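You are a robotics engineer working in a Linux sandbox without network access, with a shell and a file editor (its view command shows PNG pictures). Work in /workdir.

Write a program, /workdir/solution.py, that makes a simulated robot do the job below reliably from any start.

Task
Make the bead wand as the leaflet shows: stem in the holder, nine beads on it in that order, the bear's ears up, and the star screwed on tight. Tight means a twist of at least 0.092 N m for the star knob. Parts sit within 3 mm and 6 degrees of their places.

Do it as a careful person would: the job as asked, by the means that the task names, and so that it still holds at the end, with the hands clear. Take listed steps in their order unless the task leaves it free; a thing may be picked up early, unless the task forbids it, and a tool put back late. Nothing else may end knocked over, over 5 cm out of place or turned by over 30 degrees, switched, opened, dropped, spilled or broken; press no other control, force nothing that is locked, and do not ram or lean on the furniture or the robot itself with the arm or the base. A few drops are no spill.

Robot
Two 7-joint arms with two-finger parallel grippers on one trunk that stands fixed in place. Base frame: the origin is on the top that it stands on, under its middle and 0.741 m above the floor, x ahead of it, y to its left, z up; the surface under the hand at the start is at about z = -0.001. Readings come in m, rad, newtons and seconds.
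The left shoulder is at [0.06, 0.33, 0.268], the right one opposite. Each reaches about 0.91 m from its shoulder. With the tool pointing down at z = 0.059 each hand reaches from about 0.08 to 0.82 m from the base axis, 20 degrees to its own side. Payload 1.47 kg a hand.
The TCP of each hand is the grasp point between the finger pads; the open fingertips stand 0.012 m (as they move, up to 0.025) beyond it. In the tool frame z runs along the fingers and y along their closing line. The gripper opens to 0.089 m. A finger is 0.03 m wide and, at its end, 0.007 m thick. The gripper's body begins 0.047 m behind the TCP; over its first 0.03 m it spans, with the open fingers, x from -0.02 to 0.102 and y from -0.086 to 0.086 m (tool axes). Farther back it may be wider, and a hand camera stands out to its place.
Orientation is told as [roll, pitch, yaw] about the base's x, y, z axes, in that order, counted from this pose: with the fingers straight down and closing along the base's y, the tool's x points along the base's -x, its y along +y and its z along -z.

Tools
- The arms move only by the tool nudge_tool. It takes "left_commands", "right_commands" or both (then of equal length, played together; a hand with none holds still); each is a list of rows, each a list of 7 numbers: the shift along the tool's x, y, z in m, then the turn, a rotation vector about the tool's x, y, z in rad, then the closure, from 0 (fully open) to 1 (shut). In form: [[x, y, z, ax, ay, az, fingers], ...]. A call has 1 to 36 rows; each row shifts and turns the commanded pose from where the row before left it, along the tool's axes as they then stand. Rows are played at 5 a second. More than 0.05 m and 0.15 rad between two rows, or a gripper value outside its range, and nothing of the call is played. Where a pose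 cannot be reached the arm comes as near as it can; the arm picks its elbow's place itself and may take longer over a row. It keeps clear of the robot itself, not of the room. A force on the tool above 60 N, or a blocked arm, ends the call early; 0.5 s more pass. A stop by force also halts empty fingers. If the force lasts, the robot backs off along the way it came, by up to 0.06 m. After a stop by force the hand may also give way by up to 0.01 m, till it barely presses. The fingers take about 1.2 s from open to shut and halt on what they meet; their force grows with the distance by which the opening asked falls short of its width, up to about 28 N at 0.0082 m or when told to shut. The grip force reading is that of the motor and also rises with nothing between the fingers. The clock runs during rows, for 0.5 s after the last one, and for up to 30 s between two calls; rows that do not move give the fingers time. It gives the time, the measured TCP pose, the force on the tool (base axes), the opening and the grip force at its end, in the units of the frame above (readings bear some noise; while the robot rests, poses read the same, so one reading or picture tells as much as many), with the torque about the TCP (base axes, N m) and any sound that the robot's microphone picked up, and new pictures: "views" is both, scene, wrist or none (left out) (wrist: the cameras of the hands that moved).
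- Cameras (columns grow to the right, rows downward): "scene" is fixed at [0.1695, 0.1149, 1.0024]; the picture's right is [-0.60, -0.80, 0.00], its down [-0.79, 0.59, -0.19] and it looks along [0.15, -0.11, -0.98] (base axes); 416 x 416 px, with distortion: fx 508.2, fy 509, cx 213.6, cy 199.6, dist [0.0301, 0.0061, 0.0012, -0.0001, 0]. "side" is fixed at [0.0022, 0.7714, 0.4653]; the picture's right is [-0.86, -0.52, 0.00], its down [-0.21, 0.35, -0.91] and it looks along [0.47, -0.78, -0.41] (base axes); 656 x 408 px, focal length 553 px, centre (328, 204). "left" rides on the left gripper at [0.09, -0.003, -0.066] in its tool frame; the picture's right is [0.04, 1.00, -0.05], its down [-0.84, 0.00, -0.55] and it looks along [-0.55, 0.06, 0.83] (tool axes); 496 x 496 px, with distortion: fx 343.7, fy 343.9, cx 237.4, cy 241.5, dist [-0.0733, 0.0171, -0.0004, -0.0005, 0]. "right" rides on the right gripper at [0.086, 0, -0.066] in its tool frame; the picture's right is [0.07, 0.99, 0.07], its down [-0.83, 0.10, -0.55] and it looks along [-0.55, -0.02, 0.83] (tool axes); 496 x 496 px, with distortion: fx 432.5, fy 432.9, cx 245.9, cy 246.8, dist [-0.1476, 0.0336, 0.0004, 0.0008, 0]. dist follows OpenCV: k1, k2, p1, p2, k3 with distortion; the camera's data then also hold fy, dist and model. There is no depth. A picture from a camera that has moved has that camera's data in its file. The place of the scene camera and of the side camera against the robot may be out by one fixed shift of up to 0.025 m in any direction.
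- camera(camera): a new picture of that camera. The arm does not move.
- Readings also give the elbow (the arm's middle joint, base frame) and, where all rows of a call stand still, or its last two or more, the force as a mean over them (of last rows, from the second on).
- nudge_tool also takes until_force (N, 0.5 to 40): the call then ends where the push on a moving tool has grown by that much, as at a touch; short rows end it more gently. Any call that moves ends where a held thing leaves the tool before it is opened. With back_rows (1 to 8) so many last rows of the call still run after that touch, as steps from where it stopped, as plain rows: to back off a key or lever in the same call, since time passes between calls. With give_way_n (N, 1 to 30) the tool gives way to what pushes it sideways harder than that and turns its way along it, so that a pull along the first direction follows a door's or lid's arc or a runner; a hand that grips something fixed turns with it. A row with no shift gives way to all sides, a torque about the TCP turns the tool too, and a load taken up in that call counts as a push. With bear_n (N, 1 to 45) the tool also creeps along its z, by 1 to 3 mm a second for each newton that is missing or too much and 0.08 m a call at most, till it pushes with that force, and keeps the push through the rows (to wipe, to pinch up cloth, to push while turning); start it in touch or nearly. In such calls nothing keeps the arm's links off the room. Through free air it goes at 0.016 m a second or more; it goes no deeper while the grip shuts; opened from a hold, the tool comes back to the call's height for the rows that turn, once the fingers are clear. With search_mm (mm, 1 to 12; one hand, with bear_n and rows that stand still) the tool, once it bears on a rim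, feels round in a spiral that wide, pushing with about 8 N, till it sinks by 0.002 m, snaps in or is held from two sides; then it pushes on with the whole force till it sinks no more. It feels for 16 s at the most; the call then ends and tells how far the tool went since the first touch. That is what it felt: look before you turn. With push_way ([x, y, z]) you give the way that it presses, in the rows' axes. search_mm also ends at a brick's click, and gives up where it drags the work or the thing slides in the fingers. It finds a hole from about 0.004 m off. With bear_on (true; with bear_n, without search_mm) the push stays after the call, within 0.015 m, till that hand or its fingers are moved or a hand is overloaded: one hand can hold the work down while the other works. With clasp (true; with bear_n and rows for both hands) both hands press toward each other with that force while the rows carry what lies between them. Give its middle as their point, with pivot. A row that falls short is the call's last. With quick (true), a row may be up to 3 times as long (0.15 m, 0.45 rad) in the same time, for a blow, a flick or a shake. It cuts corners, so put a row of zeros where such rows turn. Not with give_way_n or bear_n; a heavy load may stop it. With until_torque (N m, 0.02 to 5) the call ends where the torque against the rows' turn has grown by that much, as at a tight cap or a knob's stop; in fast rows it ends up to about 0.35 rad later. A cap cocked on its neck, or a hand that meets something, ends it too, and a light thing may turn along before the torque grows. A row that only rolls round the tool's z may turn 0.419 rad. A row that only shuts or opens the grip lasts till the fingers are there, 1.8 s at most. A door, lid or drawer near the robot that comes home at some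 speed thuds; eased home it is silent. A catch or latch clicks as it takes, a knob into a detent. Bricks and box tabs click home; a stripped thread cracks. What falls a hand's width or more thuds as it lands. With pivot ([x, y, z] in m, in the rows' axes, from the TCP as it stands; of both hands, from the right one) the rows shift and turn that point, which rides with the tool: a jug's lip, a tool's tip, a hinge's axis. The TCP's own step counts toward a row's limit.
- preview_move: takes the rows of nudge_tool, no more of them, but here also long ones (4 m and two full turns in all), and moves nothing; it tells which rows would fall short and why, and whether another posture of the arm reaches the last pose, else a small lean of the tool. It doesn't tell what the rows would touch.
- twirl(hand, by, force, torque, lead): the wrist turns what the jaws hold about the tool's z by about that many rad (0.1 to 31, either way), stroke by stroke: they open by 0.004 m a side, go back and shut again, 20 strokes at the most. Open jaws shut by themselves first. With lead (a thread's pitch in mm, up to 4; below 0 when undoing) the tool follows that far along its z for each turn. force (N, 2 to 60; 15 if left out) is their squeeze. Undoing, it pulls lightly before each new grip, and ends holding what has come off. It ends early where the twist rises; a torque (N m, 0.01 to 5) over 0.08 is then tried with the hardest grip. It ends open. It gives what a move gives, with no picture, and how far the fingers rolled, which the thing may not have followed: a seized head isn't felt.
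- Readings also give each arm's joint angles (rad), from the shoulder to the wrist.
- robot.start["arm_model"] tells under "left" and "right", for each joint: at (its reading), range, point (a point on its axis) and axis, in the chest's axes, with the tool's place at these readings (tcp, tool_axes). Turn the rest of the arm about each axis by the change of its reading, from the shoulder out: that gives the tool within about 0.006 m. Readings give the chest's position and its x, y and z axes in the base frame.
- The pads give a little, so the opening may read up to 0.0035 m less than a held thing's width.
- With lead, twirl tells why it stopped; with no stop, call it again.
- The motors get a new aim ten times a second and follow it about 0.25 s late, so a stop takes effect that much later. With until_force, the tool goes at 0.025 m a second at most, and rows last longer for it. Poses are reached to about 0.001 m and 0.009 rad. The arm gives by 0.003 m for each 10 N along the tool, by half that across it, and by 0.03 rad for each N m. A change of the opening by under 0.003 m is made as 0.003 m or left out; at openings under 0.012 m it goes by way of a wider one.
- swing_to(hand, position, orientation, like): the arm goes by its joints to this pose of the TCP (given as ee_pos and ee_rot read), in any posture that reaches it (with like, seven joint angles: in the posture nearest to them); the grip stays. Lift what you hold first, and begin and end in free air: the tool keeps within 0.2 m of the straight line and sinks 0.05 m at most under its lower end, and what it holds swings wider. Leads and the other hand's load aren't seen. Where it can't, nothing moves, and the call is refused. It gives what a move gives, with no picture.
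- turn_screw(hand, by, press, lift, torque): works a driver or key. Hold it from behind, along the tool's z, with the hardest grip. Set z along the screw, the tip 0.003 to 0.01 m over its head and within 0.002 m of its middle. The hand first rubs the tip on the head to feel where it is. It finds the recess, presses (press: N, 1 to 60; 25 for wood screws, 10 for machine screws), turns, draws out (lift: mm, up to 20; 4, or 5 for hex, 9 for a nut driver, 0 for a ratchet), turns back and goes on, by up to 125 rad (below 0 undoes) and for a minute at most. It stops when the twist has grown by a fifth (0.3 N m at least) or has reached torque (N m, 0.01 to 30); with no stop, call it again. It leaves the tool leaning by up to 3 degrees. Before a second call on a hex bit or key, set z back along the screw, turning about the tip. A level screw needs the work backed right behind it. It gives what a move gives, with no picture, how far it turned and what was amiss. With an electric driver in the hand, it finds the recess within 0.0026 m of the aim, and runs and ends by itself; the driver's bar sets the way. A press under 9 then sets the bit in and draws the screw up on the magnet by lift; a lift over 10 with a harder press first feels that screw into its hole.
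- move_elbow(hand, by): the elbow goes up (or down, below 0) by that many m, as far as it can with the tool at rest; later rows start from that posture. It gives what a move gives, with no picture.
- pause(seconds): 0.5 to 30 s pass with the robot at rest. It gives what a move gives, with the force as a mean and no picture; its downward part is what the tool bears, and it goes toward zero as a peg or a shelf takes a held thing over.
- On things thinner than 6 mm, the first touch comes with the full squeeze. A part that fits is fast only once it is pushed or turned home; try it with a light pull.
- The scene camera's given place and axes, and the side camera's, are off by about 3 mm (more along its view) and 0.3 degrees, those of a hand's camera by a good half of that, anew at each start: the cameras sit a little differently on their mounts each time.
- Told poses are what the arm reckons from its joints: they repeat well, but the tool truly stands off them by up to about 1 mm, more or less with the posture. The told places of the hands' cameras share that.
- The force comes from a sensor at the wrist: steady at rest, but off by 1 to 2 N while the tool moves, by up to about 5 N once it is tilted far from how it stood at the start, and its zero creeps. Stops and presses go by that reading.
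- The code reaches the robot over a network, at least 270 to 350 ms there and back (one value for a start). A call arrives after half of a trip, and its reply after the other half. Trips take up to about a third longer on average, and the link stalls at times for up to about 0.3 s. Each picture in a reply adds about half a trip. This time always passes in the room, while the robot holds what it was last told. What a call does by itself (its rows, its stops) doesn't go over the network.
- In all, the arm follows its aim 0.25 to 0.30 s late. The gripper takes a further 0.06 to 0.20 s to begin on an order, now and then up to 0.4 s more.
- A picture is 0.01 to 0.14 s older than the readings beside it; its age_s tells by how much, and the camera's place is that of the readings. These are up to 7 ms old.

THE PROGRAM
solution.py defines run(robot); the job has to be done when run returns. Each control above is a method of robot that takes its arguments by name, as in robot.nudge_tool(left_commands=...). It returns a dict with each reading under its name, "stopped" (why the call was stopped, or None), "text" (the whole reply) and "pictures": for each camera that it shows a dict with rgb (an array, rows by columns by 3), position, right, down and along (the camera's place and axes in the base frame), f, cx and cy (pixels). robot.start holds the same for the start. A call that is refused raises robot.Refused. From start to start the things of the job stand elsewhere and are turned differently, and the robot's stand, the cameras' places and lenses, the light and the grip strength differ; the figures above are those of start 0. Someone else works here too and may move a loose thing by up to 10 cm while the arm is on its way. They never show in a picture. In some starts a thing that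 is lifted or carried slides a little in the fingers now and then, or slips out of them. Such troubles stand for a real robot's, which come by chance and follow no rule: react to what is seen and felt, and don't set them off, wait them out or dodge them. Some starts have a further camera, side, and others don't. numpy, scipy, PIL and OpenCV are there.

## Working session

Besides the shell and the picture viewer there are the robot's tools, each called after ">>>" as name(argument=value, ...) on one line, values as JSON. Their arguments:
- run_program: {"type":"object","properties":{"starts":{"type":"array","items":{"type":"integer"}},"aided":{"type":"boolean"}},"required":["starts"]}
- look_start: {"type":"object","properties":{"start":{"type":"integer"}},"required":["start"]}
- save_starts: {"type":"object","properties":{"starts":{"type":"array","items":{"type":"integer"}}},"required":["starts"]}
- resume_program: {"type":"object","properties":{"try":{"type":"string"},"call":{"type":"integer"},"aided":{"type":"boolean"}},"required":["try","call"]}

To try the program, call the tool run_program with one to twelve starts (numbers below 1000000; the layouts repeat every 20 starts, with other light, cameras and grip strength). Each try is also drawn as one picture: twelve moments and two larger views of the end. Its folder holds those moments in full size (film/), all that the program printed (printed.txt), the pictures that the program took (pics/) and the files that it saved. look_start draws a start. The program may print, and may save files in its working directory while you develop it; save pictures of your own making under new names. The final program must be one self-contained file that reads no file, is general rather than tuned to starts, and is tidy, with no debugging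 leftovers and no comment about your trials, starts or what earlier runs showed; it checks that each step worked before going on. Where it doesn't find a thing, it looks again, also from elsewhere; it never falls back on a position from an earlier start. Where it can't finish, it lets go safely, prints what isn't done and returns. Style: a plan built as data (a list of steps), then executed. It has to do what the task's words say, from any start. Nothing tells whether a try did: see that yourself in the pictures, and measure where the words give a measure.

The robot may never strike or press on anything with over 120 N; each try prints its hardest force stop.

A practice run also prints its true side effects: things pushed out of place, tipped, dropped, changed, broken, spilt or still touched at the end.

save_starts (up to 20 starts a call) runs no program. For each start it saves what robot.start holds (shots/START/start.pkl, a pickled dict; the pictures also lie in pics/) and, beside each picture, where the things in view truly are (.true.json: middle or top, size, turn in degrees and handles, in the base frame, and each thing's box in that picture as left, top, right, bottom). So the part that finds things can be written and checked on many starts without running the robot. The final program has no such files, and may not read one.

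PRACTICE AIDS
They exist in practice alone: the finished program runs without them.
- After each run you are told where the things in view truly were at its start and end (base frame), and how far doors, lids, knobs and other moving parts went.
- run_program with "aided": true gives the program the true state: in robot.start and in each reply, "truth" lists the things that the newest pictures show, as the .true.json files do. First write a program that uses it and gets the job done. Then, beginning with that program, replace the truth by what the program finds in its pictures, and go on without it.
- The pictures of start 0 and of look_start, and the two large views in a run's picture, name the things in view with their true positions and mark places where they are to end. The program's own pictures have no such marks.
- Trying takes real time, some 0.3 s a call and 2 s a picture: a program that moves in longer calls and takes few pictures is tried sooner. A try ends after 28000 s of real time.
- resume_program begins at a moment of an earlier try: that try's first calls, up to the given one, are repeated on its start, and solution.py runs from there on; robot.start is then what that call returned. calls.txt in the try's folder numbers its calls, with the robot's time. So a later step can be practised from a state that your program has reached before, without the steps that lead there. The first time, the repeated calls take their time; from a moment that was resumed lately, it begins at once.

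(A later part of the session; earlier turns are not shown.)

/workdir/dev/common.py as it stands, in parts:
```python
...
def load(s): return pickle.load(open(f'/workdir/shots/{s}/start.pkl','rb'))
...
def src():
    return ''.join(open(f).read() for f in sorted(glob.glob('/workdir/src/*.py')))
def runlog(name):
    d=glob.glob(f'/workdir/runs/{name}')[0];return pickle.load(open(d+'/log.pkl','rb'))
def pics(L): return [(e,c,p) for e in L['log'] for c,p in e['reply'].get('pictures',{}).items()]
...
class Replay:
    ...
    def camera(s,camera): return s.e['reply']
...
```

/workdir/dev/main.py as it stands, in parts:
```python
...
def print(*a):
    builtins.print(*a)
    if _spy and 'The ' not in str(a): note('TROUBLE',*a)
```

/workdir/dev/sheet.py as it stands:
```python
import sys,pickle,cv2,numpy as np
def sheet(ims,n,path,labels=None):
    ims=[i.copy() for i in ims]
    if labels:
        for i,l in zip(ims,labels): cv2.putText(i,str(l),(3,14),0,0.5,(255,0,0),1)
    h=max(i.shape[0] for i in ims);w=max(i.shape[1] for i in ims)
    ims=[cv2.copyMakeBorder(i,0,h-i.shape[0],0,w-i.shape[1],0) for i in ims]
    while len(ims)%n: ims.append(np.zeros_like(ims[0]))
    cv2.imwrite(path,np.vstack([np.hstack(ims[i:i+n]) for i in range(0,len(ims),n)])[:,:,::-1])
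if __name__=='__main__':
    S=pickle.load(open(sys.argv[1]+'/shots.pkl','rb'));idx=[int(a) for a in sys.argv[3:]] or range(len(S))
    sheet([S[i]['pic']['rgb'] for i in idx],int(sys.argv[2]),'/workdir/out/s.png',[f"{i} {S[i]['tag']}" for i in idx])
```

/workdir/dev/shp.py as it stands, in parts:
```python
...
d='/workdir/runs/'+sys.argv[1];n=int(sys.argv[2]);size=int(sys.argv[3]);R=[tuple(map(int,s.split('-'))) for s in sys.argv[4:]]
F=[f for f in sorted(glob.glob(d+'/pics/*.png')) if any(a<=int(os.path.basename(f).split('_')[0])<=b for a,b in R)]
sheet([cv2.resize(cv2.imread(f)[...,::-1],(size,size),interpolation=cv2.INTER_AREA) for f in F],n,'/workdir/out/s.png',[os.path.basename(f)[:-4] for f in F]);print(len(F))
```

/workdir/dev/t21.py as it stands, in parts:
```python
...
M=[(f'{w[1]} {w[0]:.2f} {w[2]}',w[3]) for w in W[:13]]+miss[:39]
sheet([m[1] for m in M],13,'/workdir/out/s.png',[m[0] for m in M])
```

>>> run_program(starts=[156,160,161,162,163,164,165,166,167,168])

```text
start 156: the program ran to its end; ended at 1073 s after 551 calls; force stops 0; side effects: none; picture: runs/042_start156/film.png
truly, at the start (base frame, m): wand stem middle [0.415, 0.049, 0.016], turned -5.0 degrees; white ring bead middle [0.388, -0.179, 0.004], turned 73.0 degrees; purple round bead middle [0.163, -0.18, 0.006], turned -81.0 degrees; yellow cube bead middle [0.251, 0.247, 0.006], turned -32.0 degrees; pink round bead middle [0.277, 0.191, 0.006], turned 52.0 degrees; bear head bead middle [0.231, -0.185, 0.009], turned -44.0 degrees; green round bead middle [0.186, -0.251, 0.006], turned -34.0 degrees; blue cube bead middle [0.398, 0.204, 0.006], turned 140.0 degrees; pink round bead middle [0.29, -0.197, 0.006], turned 32.0 degrees; white ring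 bead middle [0.274, -0.01, 0.004], turned 2.0 degrees; star knob middle [0.36, -0.221, 0.005], turned -170.0 degrees; red cube bead middle [0.32, 0.101, 0.006], turned -90.0 degrees; wand leaflet middle [0.573, -0.113, 0.125], turned -99.0 degrees; orange round bead middle [0.212, -0.313, 0.006], turned -89.0 degrees; yellow lidded tub middle [0.556, -0.599, 0.029], turned -70.0 degrees; white lidded tub middle [0.672, 0.254, 0.029], turned -78.0 degrees
truly, at the end (base frame, m): wand stem middle [0.31, -0.11, 0.113], turned -97.0 degrees; white ring bead middle [0.31, -0.11, 0.081], turned 111.0 degrees; purple round bead middle [0.311, -0.11, 0.094], turned -86.0 degrees; yellow cube bead middle [0.31, -0.11, 0.11], turned -159.0 degrees; pink round bead middle [0.311, -0.111, 0.193], turned 115.0 degrees; bear head bead middle [0.311, -0.11, 0.144], turned 6.0 degrees; green round bead middle [0.31, -0.11, 0.162], turned -78.0 degrees; blue cube bead middle [0.31, -0.11, 0.178], turned -47.0 degrees; pink round bead middle [0.31, -0.11, 0.126], turned 36.0 degrees; white ring bead middle [0.31, -0.111, 0.206], turned 8.0 degrees; star knob middle [0.31, -0.11, 0.233], turned -71.0 degrees; orange round bead middle [0.212, -0.313, 0.006], turned -89.0 degrees
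thread bead 4: the pink part is no longer where it was
thread bead 7: stopped in row 1 (left hand): the held thing left the tool; the commanded pose is now the measured one
start the star on its thread: no free way to a free place
The star is tightened with 0.143 N m.
The bead wand is finished.

start 160: the program ran to its end; ended at 895 s after 459 calls; force stops 0; side effects: none; picture: runs/042_start160/film.png
truly, at the start (base frame, m): wand stem middle [0.48, 0.205, 0.016], turned -5.0 degrees; white ring bead middle [0.322, 0.332, 0.004], turned 7.0 degrees; purple round bead middle [0.332, 0.049, 0.006], turned -154.0 degrees; yellow cube bead middle [0.195, -0.117, 0.006], turned 55.0 degrees; pink round bead middle [0.349, 0.225, 0.006], turned 83.0 degrees; bear head bead middle [0.247, -0.003, 0.009], turned -62.0 degrees; green round bead middle [0.383, 0.135, 0.006], turned 154.0 degrees; blue cube bead middle [0.353, -0.028, 0.006], turned -56.0 degrees; pink round bead middle [0.48, -0.261, 0.006], turned 77.0 degrees; white ring bead middle [0.328, 0.15, 0.004], turned -42.0 degrees; star knob middle [0.43, -0.037, 0.005], turned 38.0 degrees; red cube bead middle [0.402, 0.246, 0.006], turned -98.0 degrees; orange round bead middle [0.258, -0.142, 0.006], turned -139.0 degrees; wand leaflet middle [0.629, 0.007, 0.134], turned -99.0 degrees; white lidded tub middle [0.741, 0.398, 0.031], turned -104.0 degrees
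truly, at the end (base frame, m): wand stem middle [0.369, 0.048, 0.11], turned -99.0 degrees; white ring bead middle [0.369, 0.048, 0.201], turned -86.0 degrees; purple round bead middle [0.369, 0.048, 0.092], turned 179.0 degrees; yellow cube bead middle [0.369, 0.049, 0.107], turned 90.0 degrees; pink round bead middle [0.369, 0.048, 0.122], turned 90.0 degrees; bear head bead middle [0.369, 0.048, 0.14], turned -45.0 degrees; green round bead middle [0.369, 0.049, 0.158], turned 156.0 degrees; blue cube bead middle [0.369, 0.049, 0.173], turned -71.0 degrees; pink round bead middle [0.369, 0.048, 0.188], turned 102.0 degrees; white ring bead middle [0.369, 0.048, 0.08], turned -42.0 degrees; star knob middle [0.369, 0.048, 0.227], turned 15.0 degrees; red cube bead middle [0.402, 0.246, 0.006], turned -98.0 degrees; orange round bead middle [0.258, -0.142, 0.006], turned -139.0 degrees
The star is tightened with 0.143 N m.
The bead wand is finished.

start 161: the program ran to its end; ended at 895 s after 466 calls; force stops 0; side effects: none; picture: runs/042_start161/film.png
truly, at the start (base frame, m): wand stem middle [0.39, -0.011, 0.007], turned 3.0 degrees; white ring bead middle [0.423, -0.224, -0.005], turned 52.0 degrees; purple round bead middle [0.116, -0.567, -0.002], turned 116.0 degrees; yellow cube bead middle [0.273, -0.233, -0.002], turned -10.0 degrees; pink round bead middle [0.265, -0.27, -0.002], turned 116.0 degrees; bear head bead middle [0.387, -0.159, 0.0], turned -53.0 degrees; green round bead middle [0.377, -0.479, -0.002], turned 47.0 degrees; blue cube bead middle [0.283, -0.041, -0.002], turned -65.0 degrees; pink round bead middle [0.288, 0.066, -0.002], turned -116.0 degrees; white ring bead middle [0.188, -0.181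, -0.005], turned -174.0 degrees; star knob middle [0.26, -0.47, -0.004], turned 21.0 degrees; wand leaflet middle [0.575, -0.176, 0.129], turned -88.0 degrees; red cube bead middle [0.301, 0.004, -0.002], turned -109.0 degrees; orange round bead middle [0.249, -0.397, -0.002], turned -158.0 degrees; white lidded tub middle [0.615, 0.238, 0.022], turned -82.0 degrees
truly, at the end (base frame, m): wand stem middle [0.311, -0.186, 0.1], turned -88.0 degrees; white ring bead middle [0.311, -0.186, 0.07], turned 99.0 degrees; purple round bead middle [0.311, -0.186, 0.082], turned -106.0 degrees; yellow cube bead middle [0.311, -0.186, 0.097], turned 45.0 degrees; pink round bead middle [0.311, -0.186, 0.112], turned 112.0 degrees; bear head bead middle [0.311, -0.186, 0.129], turned -27.0 degrees; green round bead middle [0.311, -0.186, 0.147], turned 118.0 degrees; blue cube bead middle [0.311, -0.186, 0.161], turned -46.0 degrees; pink round bead middle [0.311, -0.186, 0.176], turned 123.0 degrees; white ring bead middle [0.311, -0.186, 0.189], turned -177.0 degrees; star knob middle [0.311, -0.186, 0.215], turned 141.0 degrees; orange round bead middle [0.249, -0.397, -0.002], turned -158.0 degrees
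The star is tightened with 0.143 N m.
The bead wand is finished.

start 162: the program ran to its end; ended at 939 s after 476 calls; force stops 0; side effects: none; picture: runs/042_start162/film.png
truly, at the start (base frame, m): wand stem middle [0.351, 0.206, 0.011], turned 17.0 degrees; white ring bead middle [0.102, 0.243, -0.002], turned -10.0 degrees; purple round bead middle [0.381, -0.093, 0.001], turned 127.0 degrees; yellow cube bead middle [0.299, 0.134, 0.001], turned -156.0 degrees; pink round bead middle [0.402, 0.011, 0.001], turned -20.0 degrees; bear head bead middle [0.416, -0.105, 0.003], turned 44.0 degrees; green round bead middle [0.347, -0.041, 0.001], turned 121.0 degrees; blue cube bead middle [0.173, 0.198, 0.001], turned -3.0 degrees; pink round bead middle [0.246, 0.089, 0.001], turned 119.0 degrees; white ring bead middle [0.297, -0.296, -0.002], turned 103.0 degrees; star knob middle [0.533, -0.225, -0.001], turned 105.0 degrees; wand leaflet middle [0.567, 0.083, 0.126], turned -76.0 degrees; orange round bead middle [0.297, -0.2, 0.001], turned -137.0 degrees; red cube bead middle [0.26, 0.201, 0.001], turned -77.0 degrees; yellow lidded tub middle [0.731, -0.368, 0.022], turned -89.0 degrees; white lidded tub middle [0.505, 0.491, 0.022], turned -117.0 degrees
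truly, at the end (base frame, m): wand stem middle [0.312, 0.018, 0.104], turned -83.0 degrees; white ring bead middle [0.311, 0.018, 0.073], turned 20.0 degrees; purple round bead middle [0.312, 0.018, 0.086], turned 124.0 degrees; yellow cube bead middle [0.312, 0.018, 0.1], turned 151.0 degrees; pink round bead middle [0.311, 0.018, 0.115], turned -50.0 degrees; bear head bead middle [0.311, 0.018, 0.133], turned 56.0 degrees; green round bead middle [0.311, 0.018, 0.15], turned 117.0 degrees; blue cube bead middle [0.311, 0.018, 0.165], turned -8.0 degrees; pink round bead middle [0.311, 0.018, 0.18], turned 131.0 degrees; white ring bead middle [0.311, 0.018, 0.193], turned -174.0 degrees; star knob middle [0.312, 0.018, 0.219], turned 58.0 degrees; red cube bead middle [0.26, 0.201, 0.001], turned -77.0 degrees; orange round bead middle [0.297, -0.2, 0.001], turned -137.0 degrees
thread bead 2: the fingers didn't close on the purple part
The star is tightened with 0.138 N m.
The bead wand is finished.

start 163: the program ran to its end; ended at 934 s after 464 calls; force stops 0; side effects: none; picture: runs/042_start163/film.png
truly, at the start (base frame, m): wand stem middle [0.392, 0.171, 0.012], turned 3.0 degrees; white ring bead middle [0.259, 0.012, -0.002], turned -144.0 degrees; purple round bead middle [0.297, -0.112, 0.001], turned 134.0 degrees; yellow cube bead middle [0.29, -0.275, 0.001], turned 9.0 degrees; pink round bead middle [0.247, 0.084, 0.001], turned 6.0 degrees; bear head bead middle [0.379, 0.338, 0.004], turned -79.0 degrees; green round bead middle [0.37, 0.006, 0.001], turned -143.0 degrees; blue cube bead middle [0.209, 0.342, 0.001], turned 37.0 degrees; pink round bead middle [0.428, 0.037, 0.001], turned -151.0 degrees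; white ring bead middle [0.309, -0.352, -0.002], turned -73.0 degrees; star knob middle [0.353, -0.317, -0.001], turned -95.0 degrees; wand leaflet middle [0.568, 0.026, 0.119], turned -89.0 degrees; red cube bead middle [0.296, 0.192, 0.001], turned -89.0 degrees; orange round bead middle [0.257, -0.2, 0.001], turned -104.0 degrees; yellow lidded tub middle [0.642, -0.441, 0.022], turned -98.0 degrees
truly, at the end (base frame, m): wand stem middle [0.314, -0.001, 0.116], turned -87.0 degrees; white ring bead middle [0.314, -0.002, 0.081], turned -136.0 degrees; purple round bead middle [0.313, -0.001, 0.095], turned 161.0 degrees; yellow cube bead middle [0.313, -0.002, 0.112], turned -66.0 degrees; pink round bead middle [0.314, -0.002, 0.129], turned 9.0 degrees; bear head bead middle [0.314, -0.001, 0.148], turned -171.0 degrees; green round bead middle [0.314, -0.002, 0.168], turned -147.0 degrees; blue cube bead middle [0.314, -0.002, 0.185], turned 91.0 degrees; pink round bead middle [0.314, -0.002, 0.201], turned 144.0 degrees; white ring bead middle [0.313, -0.002, 0.215], turned 22.0 degrees; star knob middle [0.314, -0.001, 0.245], turned 18.0 degrees; orange round bead middle [0.257, -0.2, 0.001], turned -104.0 degrees; red cube bead middle [0.296, 0.192, 0.001], turned -89.0 degrees
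The star is tightened with 0.142 N m.
The bead wand is finished.

start 164: the program ran to its end; ended at 852 s after 437 calls; force stops 0; side effects: none; picture: runs/042_start164/film.png
truly, at the start (base frame, m): wand stem middle [0.376, 0.181, 0.012], turned 14.0 degrees; white ring bead middle [0.213, 0.032, -0.002], turned -131.0 degrees; purple round bead middle [0.324, -0.094, 0.001], turned 95.0 degrees; yellow cube bead middle [0.27, 0.229, 0.001], turned 22.0 degrees; pink round bead middle [0.39, 0.022, 0.001], turned 66.0 degrees; bear head bead middle [0.173, -0.07, 0.004], turned -92.0 degrees; green round bead middle [0.266, -0.017, 0.001], turned -162.0 degrees; blue cube bead middle [0.409, -0.205, 0.001], turned -120.0 degrees; pink round bead middle [0.308, 0.217, 0.001], turned 24.0 degrees; white ring bead middle [0.368, -0.085, -0.002], turned -12.0 degrees; star knob middle [0.414, -0.276, 0.0], turned -75.0 degrees; orange round bead middle [0.312, -0.216, 0.001], turned -128.0 degrees; wand leaflet middle [0.59, 0.058, 0.125], turned -78.0 degrees; red cube bead middle [0.275, 0.181, 0.001], turned -34.0 degrees; yellow lidded tub middle [0.723, -0.386, 0.024], turned -126.0 degrees
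truly, at the end (base frame, m): wand stem middle [0.329, -0.001, 0.119], turned -79.0 degrees; white ring bead middle [0.329, -0.001, 0.222], turned -163.0 degrees; purple round bead middle [0.329, -0.001, 0.099], turned 104.0 degrees; yellow cube bead middle [0.329, 0.0, 0.116], turned -46.0 degrees; pink round bead middle [0.329, -0.001, 0.133], turned 93.0 degrees; bear head bead middle [0.33, -0.001, 0.153], turned -99.0 degrees; green round bead middle [0.329, 0.0, 0.173], turned 147.0 degrees; blue cube bead middle [0.328, -0.001, 0.19], turned -160.0 degrees; pink round bead middle [0.329, -0.001, 0.208], turned -43.0 degrees; white ring bead middle [0.329, -0.001, 0.084], turned -15.0 degrees; star knob middle [0.329, -0.001, 0.252], turned -168.0 degrees; orange round bead middle [0.312, -0.216, 0.001], turned -128.0 degrees; red cube bead middle [0.275, 0.181, 0.001], turned -34.0 degrees
The star is tightened with 0.147 N m.
The bead wand is finished.

start 165: the program ran to its end; ended at 1058 s after 543 calls; force stops 0; side effects: none; picture: runs/042_start165/film.png
truly, at the start (base frame, m): wand stem middle [0.396, 0.19, 0.01], turned 1.0 degrees; white ring bead middle [0.237, -0.076, -0.002], turned -81.0 degrees; purple round bead middle [0.246, 0.065, 0.0], turned -63.0 degrees; yellow cube bead middle [0.055, -0.132, 0.0], turned 102.0 degrees; pink round bead middle [0.432, 0.079, 0.0], turned 150.0 degrees; bear head bead middle [0.44, 0.178, 0.003], turned -77.0 degrees; green round bead middle [0.278, 0.193, 0.0], turned -89.0 degrees; blue cube bead middle [0.157, -0.012, 0.0], turned -118.0 degrees; pink round bead middle [0.398, -0.284, 0.0], turned 35.0 degrees; white ring bead middle [0.215, -0.356, -0.002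], turned -81.0 degrees; star knob middle [0.357, -0.17, -0.001], turned -153.0 degrees; red cube bead middle [0.311, 0.224, 0.0], turned -135.0 degrees; wand leaflet middle [0.55, 0.025, 0.116], turned -94.0 degrees; orange round bead middle [0.216, -0.171, 0.0], turned -139.0 degrees; white lidded tub middle [0.643, 0.414, 0.022], turned -92.0 degrees
truly, at the end (base frame, m): wand stem middle [0.3, 0.024, 0.105], turned 86.0 degrees; white ring bead middle [0.299, 0.024, 0.074], turned -84.0 degrees; purple round bead middle [0.3, 0.025, 0.086], turned -56.0 degrees; yellow cube bead middle [0.3, 0.025, 0.101], turned 112.0 degrees; pink round bead middle [0.299, 0.024, 0.117], turned 61.0 degrees; bear head bead middle [0.299, 0.024, 0.134], turned -93.0 degrees; green round bead middle [0.3, 0.025, 0.152], turned -134.0 degrees; blue cube bead middle [0.3, 0.025, 0.167], turned -92.0 degrees; pink round bead middle [0.299, 0.024, 0.182], turned 112.0 degrees; white ring bead middle [0.3, 0.025, 0.195], turned -118.0 degrees; star knob middle [0.3, 0.024, 0.222], turned -143.0 degrees; red cube bead middle [0.311, 0.224, 0.0], turned -135.0 degrees; orange round bead middle [0.216, -0.171, 0.0], turned -139.0 degrees
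thread bead 8: the pink part is no longer where it was
start the star on its thread: the star part has shifted in the fingers
start the star on its thread: the star part has shifted in the fingers
start the star on its thread: the star part has shifted in the fingers
The star is tightened with 0.143 N m.
The bead wand is finished.

start 166: the program ran to its end; ended at 962 s after 482 calls; force stops 0; side effects: none; picture: runs/042_start166/film.png
truly, at the start (base frame, m): wand stem middle [0.452, 0.09, 0.009], turned -8.0 degrees; white ring bead middle [0.497, 0.199, -0.003], turned -148.0 degrees; purple round bead middle [0.304, -0.129, -0.001], turned 71.0 degrees; yellow cube bead middle [0.263, -0.017, -0.001], turned 167.0 degrees; pink round bead middle [0.428, -0.217, -0.001], turned 67.0 degrees; bear head bead middle [0.457, -0.079, 0.002], turned 52.0 degrees; green round bead middle [0.292, 0.198, -0.001], turned 15.0 degrees; blue cube bead middle [0.176, -0.308, -0.001], turned 105.0 degrees; pink round bead middle [0.282, 0.046, -0.001], turned -12.0 degrees; white ring bead middle [0.369, 0.003, -0.003], turned -92.0 degrees; star knob middle [0.377, -0.139, -0.002], turned 87.0 degrees; red cube bead middle [0.36, 0.143, -0.001], turned -102.0 degrees; wand leaflet middle [0.604, -0.124, 0.126], turned -98.0 degrees; orange round bead middle [0.229, -0.254, -0.001], turned -79.0 degrees
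truly, at the end (base frame, m): wand stem middle [0.344, -0.068, 0.104], turned -99.0 degrees; white ring bead middle [0.344, -0.068, 0.194], turned -176.0 degrees; purple round bead middle [0.344, -0.068, 0.086], turned 86.0 degrees; yellow cube bead middle [0.344, -0.068, 0.101], turned 178.0 degrees; pink round bead middle [0.344, -0.068, 0.182], turned 64.0 degrees; bear head bead middle [0.344, -0.067, 0.134], turned -1.0 degrees; green round bead middle [0.344, -0.068, 0.151], turned 53.0 degrees; blue cube bead middle [0.344, -0.068, 0.166], turned 107.0 degrees; pink round bead middle [0.344, -0.067, 0.116], turned 12.0 degrees; white ring bead middle [0.344, -0.067, 0.073], turned -96.0 degrees; star knob middle [0.344, -0.068, 0.221], turned 51.0 degrees; orange round bead middle [0.229, -0.254, -0.001], turned -79.0 degrees
thread bead 6: the green part is no longer where it was
The star is tightened with 0.141 N m.
The bead wand is finished.

start 167: the program ran to its end; ended at 909 s after 470 calls; force stops 0; side effects: none; picture: runs/042_start167/film.png
truly, at the start (base frame, m): wand stem middle [0.407, 0.165, 0.017], turned 59.0 degrees; white ring bead middle [0.247, 0.226, 0.003], turned -120.0 degrees; purple round bead middle [0.463, 0.089, 0.006], turned -170.0 degrees; yellow cube bead middle [0.401, -0.073, 0.006], turned -138.0 degrees; pink round bead middle [0.465, -0.104, 0.006], turned -141.0 degrees; bear head bead middle [0.336, -0.292, 0.009], turned 160.0 degrees; green round bead middle [0.342, -0.142, 0.006], turned -178.0 degrees; blue cube bead middle [0.396, -0.009, 0.006], turned 124.0 degrees; pink round bead middle [0.276, -0.077, 0.006], turned -78.0 degrees; white ring bead middle [0.302, 0.07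, 0.003], turned -152.0 degrees; star knob middle [0.338, -0.232, 0.005], turned 69.0 degrees; orange round bead middle [0.282, -0.226, 0.006], turned -47.0 degrees; wand leaflet middle [0.602, 0.016, 0.124], turned -84.0 degrees; red cube bead middle [0.311, 0.174, 0.006], turned -49.0 degrees; yellow lidded tub middle [0.706, -0.436, 0.029], turned -94.0 degrees
truly, at the end (base frame, m): wand stem middle [0.34, -0.012, 0.12], turned -84.0 degrees; white ring bead middle [0.341, -0.011, 0.219], turned 171.0 degrees; purple round bead middle [0.341, -0.012, 0.1], turned 148.0 degrees; yellow cube bead middle [0.341, -0.012, 0.116], turned -135.0 degrees; pink round bead middle [0.341, -0.012, 0.205], turned -167.0 degrees; bear head bead middle [0.341, -0.012, 0.152], turned -131.0 degrees; green round bead middle [0.34, -0.012, 0.172], turned 177.0 degrees; blue cube bead middle [0.341, -0.011, 0.188], turned 133.0 degrees; pink round bead middle [0.341, -0.011, 0.133], turned -82.0 degrees; white ring bead middle [0.34, -0.012, 0.086], turned -152.0 degrees; star knob middle [0.34, -0.012, 0.248], turned 7.0 degrees; orange round bead middle [0.282, -0.226, 0.006], turned -47.0 degrees; red cube bead middle [0.311, 0.174, 0.006], turned -49.0 degrees
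start the star on its thread: the star part has shifted in the fingers
The star is tightened with 0.140 N m.
The bead wand is finished.

start 168: the program ran to its end; ended at 894 s after 443 calls; force stops 0; side effects: none; picture: runs/042_start168/film.png
truly, at the start (base frame, m): wand stem middle [0.296, 0.195, 0.014], turned 5.0 degrees; white ring bead middle [0.078, -0.096, 0.001], turned 72.0 degrees; purple round bead middle [0.331, -0.239, 0.003], turned 14.0 degrees; yellow cube bead middle [0.213, 0.129, 0.003], turned -112.0 degrees; pink round bead middle [0.101, -0.005, 0.003], turned 120.0 degrees; bear head bead middle [0.355, 0.307, 0.006], turned -60.0 degrees; green round bead middle [0.152, 0.063, 0.003], turned -91.0 degrees; blue cube bead middle [0.219, 0.175, 0.003], turned 85.0 degrees; pink round bead middle [0.048, 0.107, 0.003], turned -56.0 degrees; white ring bead middle [0.313, -0.042, 0.001], turned 0.0 degrees; star knob middle [0.24, -0.055, 0.002], turned 50.0 degrees; wand leaflet middle [0.482, -0.001, 0.127], turned -84.0 degrees; orange round bead middle [0.174, -0.182, 0.003], turned -55.0 degrees; yellow lidded tub middle [0.572, -0.402, 0.023], turned -132.0 degrees; red cube bead middle [0.194, 0.23, 0.003], turned -71.0 degrees; white lidded tub middle [0.501, 0.452, 0.023], turned -67.0 degrees
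truly, at the end (base frame, m): wand stem middle [0.226, 0.019, 0.118], turned -86.0 degrees; white ring bead middle [0.227, 0.019, 0.217], turned 70.0 degrees; purple round bead middle [0.227, 0.019, 0.098], turned 49.0 degrees; yellow cube bead middle [0.227, 0.019, 0.114], turned -93.0 degrees; pink round bead middle [0.227, 0.019, 0.131], turned 99.0 degrees; bear head bead middle [0.227, 0.019, 0.15], turned 116.0 degrees; green round bead middle [0.227, 0.019, 0.17], turned -119.0 degrees; blue cube bead middle [0.227, 0.019, 0.187], turned 109.0 degrees; pink round bead middle [0.227, 0.019, 0.203], turned -81.0 degrees; white ring bead middle [0.227, 0.019, 0.084], turned 19.0 degrees; star knob middle [0.226, 0.019, 0.246], turned 179.0 degrees; red cube bead middle [0.194, 0.23, 0.003], turned -71.0 degrees; orange round bead middle [0.174, -0.182, 0.003], turned -55.0 degrees
The star is tightened with 0.147 N m.
The bead wand is finished.
```

```bash
cd /workdir && tail -48 runs/042_start162/calls.txt | awk '{printf "%s:%.1f%s ", $1, $2-p, substr($4,1,1); p=$2}'; echo; cd dev; cat > t22.py <<'E'
from common import *
import sys,os
exec(src())
ims=[];lab=[]
for d in sys.argv[1:]:
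    F=sorted(glob.glob('/workdir/runs/'+d+'/pics/*.png'))[-45:]
    for f in F:
        im=cv2.imread(f)[...,::-1]
        j=json.load(open(f[:-4]+'.json'))
        c=im[230:430,170:320];h=cv2.cvtColor(np.ascontiguousarray(c),cv2.COLOR_RGB2HSV)
        y=((h[...,0]>15)&(h[...,0]<35)&(h[...,1]>110))
        if y[60:150].sum()>800 and (h[100:,:,2]<50).mean()>0.45: ims.append(cv2.resize((255*(c/255)**.7).astype(np.uint8),(180,240)));lab.append(d[-3:]+' '+os.path.basename(f)[:5])
while len(ims)%8: ims.append(ims[0]*0);lab.append('')
for i,l in zip(ims,lab): cv2.putText(i,l,(2,12),0,.45,(255,0,0),1)
cv2.imwrite('/workdir/out/s.png',np.vstack([np.hstack(ims[i:i+8]) for i in range(0,len(ims),8)])[...,::-1])
E
python t22.py 042_start165 042_start167
```

```text
428:866.0n 429:5.3n 430:1.7n 431:2.7n 432:1.1n 433:1.9n 434:1.6n 435:1.7n 436:1.7n 437:2.6n 438:3.0s 439:0.4c 440:2.4n 441:3.0s 442:1.6n 443:1.2n 444:1.1n 445:1.0n 446:1.2n 447:1.9n 448:1.1n 449:1.1n 450:1.2n 451:1.2n 452:1.2n 453:1.1n 454:1.1n 455:1.1n 456:1.1n 457:1.2n 458:1.1n 459:1.2n 460:1.1n 461:1.1n 462:1.1n 463:1.1n 464:1.2n 465:1.1n 466:1.1n 467:1.2n 468:1.1n 469:1.1n 470:1.1n 471:1.2n 472:1.1n 473:1.7n 474:1.8n 475:4.0s 
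```

View /workdir/out/s.png

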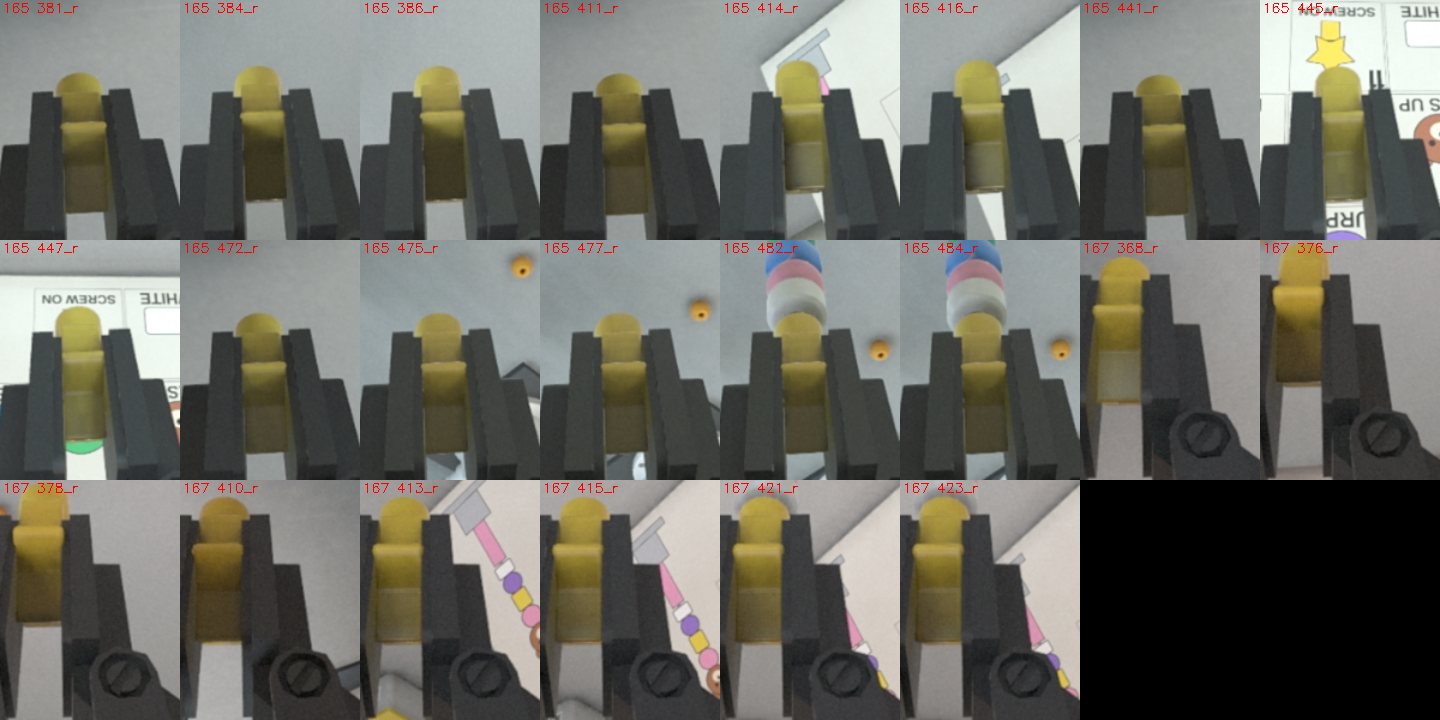

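```bash
cd /workdir && ls runs/042_start162/pics | tail -2; cat > solution.py <<'E'
def run(robot):
    out=open('steps.txt','w')
    h=min(('left','right'),key=lambda h:robot.start[h+'_opening'])
    def show(tag,r):
        T={t['name']:t for t in robot.camera(camera=h)['truth']}
        s=T.get('star knob',{});w=T.get('wand stem',{})
        print(tag,r[h+'_ee_rot'][2],r[h+'_ft_force'],r[h+'_wrist_torque'],r[h+'_opening'],'star',s.get('yaw'),s.get('centre'),'stem',w.get('yaw'),w.get('tilt'),file=out,flush=True)
    show('start',robot.start)
    for i in range(12): show(i,robot.nudge_tool(**{h+'_commands':[[0,0,0,0,0,-.04,1]]}))
E
```

```text
492_right.json
492_right.png
```

>>> resume_program(try="042_start162", call=465, aided=true)

```text
start 162: the program ran to its end; ended at 944 s after 25 calls; force stops 0; side effects: wand star is still touched; picture: runs/043_start162/film.png
truly, at the start (base frame, m): wand stem middle [0.351, 0.206, 0.011], turned 17.0 degrees; white ring bead middle [0.102, 0.243, -0.002], turned -10.0 degrees; purple round bead middle [0.381, -0.093, 0.001], turned 127.0 degrees; yellow cube bead middle [0.299, 0.134, 0.001], turned -156.0 degrees; pink round bead middle [0.402, 0.011, 0.001], turned -20.0 degrees; bear head bead middle [0.416, -0.105, 0.003], turned 44.0 degrees; green round bead middle [0.347, -0.041, 0.001], turned 121.0 degrees; blue cube bead middle [0.173, 0.198, 0.001], turned -3.0 degrees; pink round bead middle [0.246, 0.089, 0.001], turned 119.0 degrees; white ring bead middle [0.297, -0.296, -0.002], turned 103.0 degrees; star knob middle [0.533, -0.225, -0.001], turned 105.0 degrees; wand leaflet middle [0.567, 0.083, 0.126], turned -76.0 degrees; orange round bead middle [0.297, -0.2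, 0.001], turned -137.0 degrees; red cube bead middle [0.26, 0.201, 0.001], turned -77.0 degrees; yellow lidded tub middle [0.731, -0.368, 0.022], turned -89.0 degrees; white lidded tub middle [0.505, 0.491, 0.022], turned -117.0 degrees
truly, at the end (base frame, m): wand stem middle [0.312, 0.018, 0.104], turned -66.0 degrees; white ring bead middle [0.311, 0.018, 0.073], turned 37.0 degrees; purple round bead middle [0.312, 0.018, 0.086], turned 141.0 degrees; yellow cube bead middle [0.312, 0.018, 0.1], turned 167.0 degrees; pink round bead middle [0.311, 0.018, 0.115], turned -34.0 degrees; bear head bead middle [0.312, 0.018, 0.133], turned 73.0 degrees; green round bead middle [0.312, 0.018, 0.15], turned 134.0 degrees; blue cube bead middle [0.312, 0.018, 0.165], turned 9.0 degrees; pink round bead middle [0.312, 0.018, 0.18], turned 148.0 degrees; white ring bead middle [0.312, 0.018, 0.193], turned -158.0 degrees; star knob middle [0.312, 0.018, 0.219], turned 67.0 degrees; wand leaflet middle [0.567, 0.083, 0.126], turned -76.0 degrees; red cube bead middle [0.26, 0.201, 0.001], turned -77.0 degrees; orange round bead middle [0.297, -0.2, 0.001], turned -137.0 degrees
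```

```bash
cd /workdir && cat runs/043_start162/steps.txt; grep -h pull_star_tight runs/02[26]*/notes.txt | cut -c1-260 | head -8
```

```text
start -2.452 [-0.3, 0.0, -0.1] [-0.04, 0.0, 0.17] 0.0105 star 40.0 [0.312, 0.019, 0.219] stem -93.0 0
0 -2.412 [-0.3, 0.1, 0.0] [-0.03, -0.02, 0.14] 0.0105 star 42.0 [0.312, 0.018, 0.219] stem -91.0 0
1 -2.375 [-0.2, 0.2, 0.0] [-0.05, 0.0, 0.12] 0.0105 star 44.0 [0.312, 0.018, 0.219] stem -88.0 0
2 -2.337 [-0.3, 0.2, -0.1] [-0.03, 0.0, 0.08] 0.0105 star 46.0 [0.312, 0.018, 0.219] stem -86.0 0
3 -2.3 [-0.2, 0.2, 0.0] [-0.04, 0.0, 0.04] 0.0105 star 48.0 [0.312, 0.018, 0.219] stem -84.0 0
4 -2.262 [0.0, 0.6, -0.2] [-0.07, 0.02, 0.01] 0.0105 star 50.0 [0.312, 0.018, 0.219] stem -82.0 0
5 -2.217 [0.2, 0.4, 0.1] [-0.04, 0.02, 0.0] 0.0105 star 53.0 [0.312, 0.018, 0.219] stem -79.0 0
6 -2.182 [0.1, 0.2, 0.0] [-0.02, 0.02, 0.01] 0.0105 star 55.0 [0.312, 0.018, 0.219] stem -77.0 0
7 -2.143 [0.0, 0.2, 0.0] [-0.02, 0.01, 0.0] 0.0105 star 57.0 [0.312, 0.018, 0.219] stem -75.0 0
8 -2.1 [0.0, 0.4, -0.1] [-0.05, 0.03, 0.0] 0.0105 star 60.0 [0.312, 0.018, 0.219] stem -73.0 0
9 -2.054 [0.0, 0.1, -0.2] [0.0, 0.02, 0.0] 0.0105 star 62.0 [0.312, 0.018, 0.219] stem -70.0 0
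10 -2.021 [-0.1, 0.2, 0.0] [-0.01, 0.01, -0.02] 0.0105 star 64.0 [0.312, 0.018, 0.219] stem -68.0 0
11 -1.981 [-0.2, 0.4, 0.0] [-0.04, 0.0, -0.07] 0.0105 star 67.0 [0.312, 0.018, 0.219] stem -66.0 0
[461] pull_star_tight (np.float64(0.14416666666666667), [-0.01, 0.0, -0.01, 0.0, -0.01, -0.01, 0.0, -0.01, 0.0, 0.0, 0.0, 0.0, 0.0, 0.01, 0.0, 0.03, 0.07, 0.09, 0.08, 0.1, 0.13, 0.1, 0.11, 0.12, 0.13, 0.14, 0.14, 0.14, 0.16, -0.01])
[436] pull_star_tight (np.float64(0.1525), [0.02, 0.01, 0.01, 0.02, 0.0, 0.01, 0.0, 0.01, 0.0, 0.0, 0.0, 0.01, 0.02, 0.02, 0.02, 0.02, 0.01, 0.01, 0.01, 0.06, 0.11, 0.1, 0.11, 0.11, 0.17, 0.14, 0.16, 0.17, 0.18, 0.01])
[426] pull_star_tight (np.float64(0.15166666666666664), [-0.03, -0.02, -0.02, -0.02, -0.03, -0.03, -0.03, -0.02, -0.03, -0.02, -0.03, -0.03, -0.02, -0.01, 0.03, 0.04, 0.05, 0.07, 0.06, 0.07, 0.08, 0.1, 0.09, 0.1, 0.12, 0.1, 0.12, 0.12, 0.14, -0.01])
[449] pull_star_tight (np.float64(0.14583333333333334), [0.0, 0.0, 0.0, 0.0, -0.01, -0.01, -0.02, -0.01, 0.0, 0.01, 0.01, 0.0, 0.01, 0.0, 0.01, 0.05, 0.09, 0.08, 0.1, 0.1, 0.1, 0.1, 0.11, 0.13, 0.13, 0.12, 0.14, 0.18, 0.14, 0.0])
[448] pull_star_tight (np.float64(0.14), [-0.01, 0.0, -0.01, -0.01, -0.01, -0.01, -0.01, -0.01, -0.01, 0.02, 0.04, 0.04, 0.06, 0.06, 0.06, 0.06, 0.07, 0.07, 0.09, 0.09, 0.09, 0.13, 0.1, 0.11, 0.12, 0.13, 0.13, 0.11, 0.15, -0.02])
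[448] pull_star_tight (np.float64(0.14250000000000002), [-0.01, -0.01, -0.02, -0.01, -0.01, -0.02, -0.01, -0.01, -0.01, -0.01, -0.02, -0.01, 0.0, 0.05, 0.06, 0.08, 0.09, 0.1, 0.09, 0.08, 0.09, 0.1, 0.11, 0.12, 0.12, 0.12, 0.12, 0.13, 0.14, -0.01])
[431] pull_star_tight (np.float64(0.1516666666666667), [-0.01, -0.02, -0.01, -0.01, -0.01, 0.0, 0.0, 0.0, -0.01, -0.01, -0.01, 0.0, 0.0, -0.01, 0.02, 0.05, 0.06, 0.07, 0.08, 0.08, 0.09, 0.12, 0.11, 0.11, 0.11, 0.13, 0.13, 0.14, 0.17, -0.01])
[466] pull_star_tight (np.float64(0.1416666666666667), [-0.01, -0.01, -0.01, -0.01, -0.01, -0.01, -0.01, -0.01, 0.0, -0.01, 0.0, -0.01, 0.0, 0.03, 0.04, 0.06, 0.07, 0.08, 0.11, 0.09, 0.1, 0.1, 0.11, 0.11, 0.12, 0.13, 0.13, 0.14, 0.14, 0.0])
```

```bash
cd /workdir && cat > solution.py <<'E'
def run(robot):
    h=min(('left','right'),key=lambda h:robot.start[h+'_opening'])
    r=robot.start
    T={t['name']:t for t in robot.camera(camera=h)['truth']}
    s=T.get('star knob',{});w=T.get('wand stem',{})
    print(r['time'],r[h+'_ee_rot'][2],r[h+'_ft_force'],r[h+'_wrist_torque'],r[h+'_opening'],'star',s.get('yaw'),s.get('centre'),'stem',w.get('yaw'),w.get('tilt'))
E
```

```text
(no output)
```

>>> resume_program(try="042_start162", call=472, aided=true)

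```text
start 162: the program ran to its end; ended at 932 s after 1 calls; force stops 0; side effects: wand star is still touched; picture: runs/044_start162/film.png
truly, at the start (base frame, m): wand stem middle [0.351, 0.206, 0.011], turned 17.0 degrees; white ring bead middle [0.102, 0.243, -0.002], turned -10.0 degrees; purple round bead middle [0.381, -0.093, 0.001], turned 127.0 degrees; yellow cube bead middle [0.299, 0.134, 0.001], turned -156.0 degrees; pink round bead middle [0.402, 0.011, 0.001], turned -20.0 degrees; bear head bead middle [0.416, -0.105, 0.003], turned 44.0 degrees; green round bead middle [0.347, -0.041, 0.001], turned 121.0 degrees; blue cube bead middle [0.173, 0.198, 0.001], turned -3.0 degrees; pink round bead middle [0.246, 0.089, 0.001], turned 119.0 degrees; white ring bead middle [0.297, -0.296, -0.002], turned 103.0 degrees; star knob middle [0.533, -0.225, -0.001], turned 105.0 degrees; wand leaflet middle [0.567, 0.083, 0.126], turned -76.0 degrees; orange round bead middle [0.297, -0.2, 0.001], turned -137.0 degrees; red cube bead middle [0.26, 0.201, 0.001], turned -77.0 degrees; yellow lidded tub middle [0.731, -0.368, 0.022], turned -89.0 degrees; white lidded tub middle [0.505, 0.491, 0.022], turned -117.0 degrees
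truly, at the end (base frame, m): wand stem middle [0.312, 0.018, 0.104], turned -77.0 degrees; white ring bead middle [0.312, 0.018, 0.073], turned 25.0 degrees; purple round bead middle [0.312, 0.018, 0.086], turned 129.0 degrees; yellow cube bead middle [0.312, 0.018, 0.1], turned 156.0 degrees; pink round bead middle [0.312, 0.018, 0.115], turned -45.0 degrees; bear head bead middle [0.312, 0.018, 0.133], turned 61.0 degrees; green round bead middle [0.312, 0.018, 0.15], turned 122.0 degrees; blue cube bead middle [0.312, 0.018, 0.165], turned -3.0 degrees; pink round bead middle [0.312, 0.018, 0.18], turned 136.0 degrees; white ring bead middle [0.312, 0.018, 0.193], turned -169.0 degrees; star knob middle [0.312, 0.018, 0.219], turned 55.0 degrees; wand leaflet middle [0.567, 0.083, 0.126], turned -76.0 degrees; red cube bead middle [0.26, 0.201, 0.001], turned -77.0 degrees; orange round bead middle [0.297, -0.2, 0.001], turned -137.0 degrees
931.1 -2.178 [0.0, 0.3, 0.0] [-0.04, 0.0, 0.01] 0.0105 star 55.0 [0.312, 0.018, 0.219] stem -77.0 0
```

```bash
cd /workdir && cat > solution.py <<'E'
def run(robot):
    out=open('steps.txt','w')
    h=min(('left','right'),key=lambda h:robot.start[h+'_opening'])
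    def show(tag,r):
        T={t['name']:t for t in robot.camera(camera=h)['truth']}
        s=T.get('star knob',{});w=T.get('wand stem',{})
        print(tag,r[h+'_ee_rot'][2],r[h+'_wrist_torque'][2],r[h+'_opening'],'star',s.get('yaw'),'stem',w.get('yaw'),'rel',s.get('yaw',0)-w.get('yaw',0),file=out,flush=True)
    def go(a,c,z=0,n=1): return robot.nudge_tool(**{h+'_commands':[[0,0,z,0,0,a,c]]*n})
    show('start',robot.start)
    show('open',go(0,.48))
    show('wait',robot.pause(seconds=1))
    show('wait',robot.pause(seconds=3))
    show('up',go(0,.48,-.015,4))
    show('wait',robot.pause(seconds=5))
    show('wait',robot.pause(seconds=20))
    show('down',go(0,.48,.015,4))
    show('shut',go(0,1))
    for i in range(13): show(i,go(.04,1))
E
```

```text
(no output)
```

>>> resume_program(try="042_start162", call=472, aided=true)

```text
start 162: the program ran to its end; ended at 998 s after 43 calls; force stops 0; side effects: wand star is still touched; picture: runs/045_start162/film.png
truly, at the start (base frame, m): wand stem middle [0.351, 0.206, 0.011], turned 17.0 degrees; white ring bead middle [0.102, 0.243, -0.002], turned -10.0 degrees; purple round bead middle [0.381, -0.093, 0.001], turned 127.0 degrees; yellow cube bead middle [0.299, 0.134, 0.001], turned -156.0 degrees; pink round bead middle [0.402, 0.011, 0.001], turned -20.0 degrees; bear head bead middle [0.416, -0.105, 0.003], turned 44.0 degrees; green round bead middle [0.347, -0.041, 0.001], turned 121.0 degrees; blue cube bead middle [0.173, 0.198, 0.001], turned -3.0 degrees; pink round bead middle [0.246, 0.089, 0.001], turned 119.0 degrees; white ring bead middle [0.297, -0.296, -0.002], turned 103.0 degrees; star knob middle [0.533, -0.225, -0.001], turned 105.0 degrees;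 wand leaflet middle [0.567, 0.083, 0.126], turned -76.0 degrees; orange round bead middle [0.297, -0.2, 0.001], turned -137.0 degrees; red cube bead middle [0.26, 0.201, 0.001], turned -77.0 degrees; yellow lidded tub middle [0.731, -0.368, 0.022], turned -89.0 degrees; white lidded tub middle [0.505, 0.491, 0.022], turned -117.0 degrees
truly, at the end (base frame, m): wand stem middle [0.312, 0.018, 0.104], turned -96.0 degrees; white ring bead middle [0.311, 0.018, 0.073], turned 6.0 degrees; purple round bead middle [0.312, 0.018, 0.086], turned 110.0 degrees; yellow cube bead middle [0.311, 0.018, 0.1], turned 137.0 degrees; pink round bead middle [0.311, 0.018, 0.115], turned -64.0 degrees; bear head bead middle [0.311, 0.018, 0.133], turned 42.0 degrees; green round bead middle [0.312, 0.018, 0.15], turned 103.0 degrees; blue cube bead middle [0.312, 0.018, 0.165], turned -22.0 degrees; pink round bead middle [0.312, 0.018, 0.18], turned 116.0 degrees; white ring bead middle [0.311, 0.018, 0.193], turned 171.0 degrees; star knob middle [0.311, 0.018, 0.219], turned 26.0 degrees; wand leaflet middle [0.567, 0.083, 0.126], turned -76.0 degrees; red cube bead middle [0.26, 0.201, 0.001], turned -77.0 degrees; orange round bead middle [0.297, -0.2, 0.001], turned -137.0 degrees
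```

```bash
cd /workdir && cat runs/045_start162/steps.txt
```

```text
start -2.178 0.01 0.0105 star 55.0 stem -77.0 rel 132.0
open -2.178 0.01 0.0464 star 55.0 stem -77.0 rel 132.0
wait -2.178 0.01 0.0464 star 55.0 stem -77.0 rel 132.0
wait -2.178 0.01 0.0464 star 55.0 stem -77.0 rel 132.0
up -2.18 -0.01 0.0464 star 55.0 stem -77.0 rel 132.0
wait -2.178 -0.01 0.0464 star 55.0 stem -77.0 rel 132.0
wait -2.178 0.0 0.0464 star 55.0 stem -77.0 rel 132.0
down -2.178 0.01 0.0464 star 55.0 stem -77.0 rel 132.0
shut -2.178 0.0 0.0105 star 55.0 stem -77.0 rel 132.0
0 -2.213 0.0 0.0105 star 53.0 stem -79.0 rel 132.0
1 -2.257 0.0 0.0105 star 51.0 stem -82.0 rel 133.0
2 -2.295 0.05 0.0105 star 48.0 stem -84.0 rel 132.0
3 -2.333 0.09 0.0105 star 46.0 stem -86.0 rel 132.0
4 -2.374 0.13 0.0105 star 44.0 stem -88.0 rel 132.0
5 -2.414 0.15 0.0105 star 42.0 stem -90.0 rel 132.0
6 -2.456 0.15 0.0105 star 39.0 stem -91.0 rel 130.0
7 -2.492 0.17 0.0105 star 37.0 stem -92.0 rel 129.0
8 -2.529 0.17 0.0105 star 35.0 stem -93.0 rel 128.0
9 -2.574 0.17 0.0105 star 33.0 stem -94.0 rel 127.0
10 -2.615 0.17 0.0105 star 30.0 stem -95.0 rel 125.0
11 -2.653 0.19 0.0105 star 28.0 stem -96.0 rel 124.0
12 -2.688 0.19 0.0105 star 26.0 stem -96.0 rel 122.0
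```

```bash
cd /workdir && tail -5 runs/042_start162/calls.txt; cat > solution.py <<'E'
def run(robot):
    r=robot.start
    for h in ('left','right'): print(r['time'],r[h+'_ee_pos'],r[h+'_ee_rot'][2],r[h+'_wrist_torque'],r[h+'_opening'])
E
```

```text
471 930.3 s nudge_tool
472 931.4 s nudge_tool
473 933.1 s nudge_tool
474 934.9 s nudge_tool
475 938.9 s swing_to
```

>>> resume_program(try="042_start162", call=473, aided=true)

```text
start 162: the program ran to its end; ended at 933 s after 0 calls; force stops 0; side effects: the hand isn't clear of wand star; picture: runs/046_start162/film.png
truly, at the start (base frame, m): wand stem middle [0.351, 0.206, 0.011], turned 17.0 degrees; white ring bead middle [0.102, 0.243, -0.002], turned -10.0 degrees; purple round bead middle [0.381, -0.093, 0.001], turned 127.0 degrees; yellow cube bead middle [0.299, 0.134, 0.001], turned -156.0 degrees; pink round bead middle [0.402, 0.011, 0.001], turned -20.0 degrees; bear head bead middle [0.416, -0.105, 0.003], turned 44.0 degrees; green round bead middle [0.347, -0.041, 0.001], turned 121.0 degrees; blue cube bead middle [0.173, 0.198, 0.001], turned -3.0 degrees; pink round bead middle [0.246, 0.089, 0.001], turned 119.0 degrees; white ring bead middle [0.297, -0.296, -0.002], turned 103.0 degrees; star knob middle [0.533, -0.225, -0.001], turned 105.0 degrees; wand leaflet middle [0.567, 0.083, 0.126], turned -76.0 degrees; orange round bead middle [0.297, -0.2, 0.001], turned -137.0 degrees; red cube bead middle [0.26, 0.201, 0.001], turned -77.0 degrees; yellow lidded tub middle [0.731, -0.368, 0.022], turned -89.0 degrees; white lidded tub middle [0.505, 0.491, 0.022], turned -117.0 degrees
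truly, at the end (base frame, m): wand stem middle [0.312, 0.018, 0.104], turned -77.0 degrees; white ring bead middle [0.312, 0.018, 0.073], turned 25.0 degrees; purple round bead middle [0.312, 0.018, 0.086], turned 129.0 degrees; yellow cube bead middle [0.312, 0.018, 0.1], turned 156.0 degrees; pink round bead middle [0.311, 0.018, 0.115], turned -45.0 degrees; bear head bead middle [0.312, 0.018, 0.133], turned 61.0 degrees; green round bead middle [0.312, 0.018, 0.15], turned 122.0 degrees; blue cube bead middle [0.312, 0.018, 0.165], turned -3.0 degrees; pink round bead middle [0.312, 0.018, 0.18], turned 136.0 degrees; white ring bead middle [0.312, 0.018, 0.193], turned -169.0 degrees; star knob middle [0.312, 0.018, 0.219], turned 55.0 degrees; wand leaflet middle [0.567, 0.083, 0.126], turned -76.0 degrees; red cube bead middle [0.26, 0.201, 0.001], turned -77.0 degrees; orange round bead middle [0.297, -0.2, 0.001], turned -137.0 degrees
932.8 [0.2598, 0.3301, 0.4081] 0.0 [-0.07, -0.02, 0.02] 0.0883
932.8 [0.3126, 0.019, 0.242] -2.178 [-0.04, -0.01, 0.0] 0.0464
```

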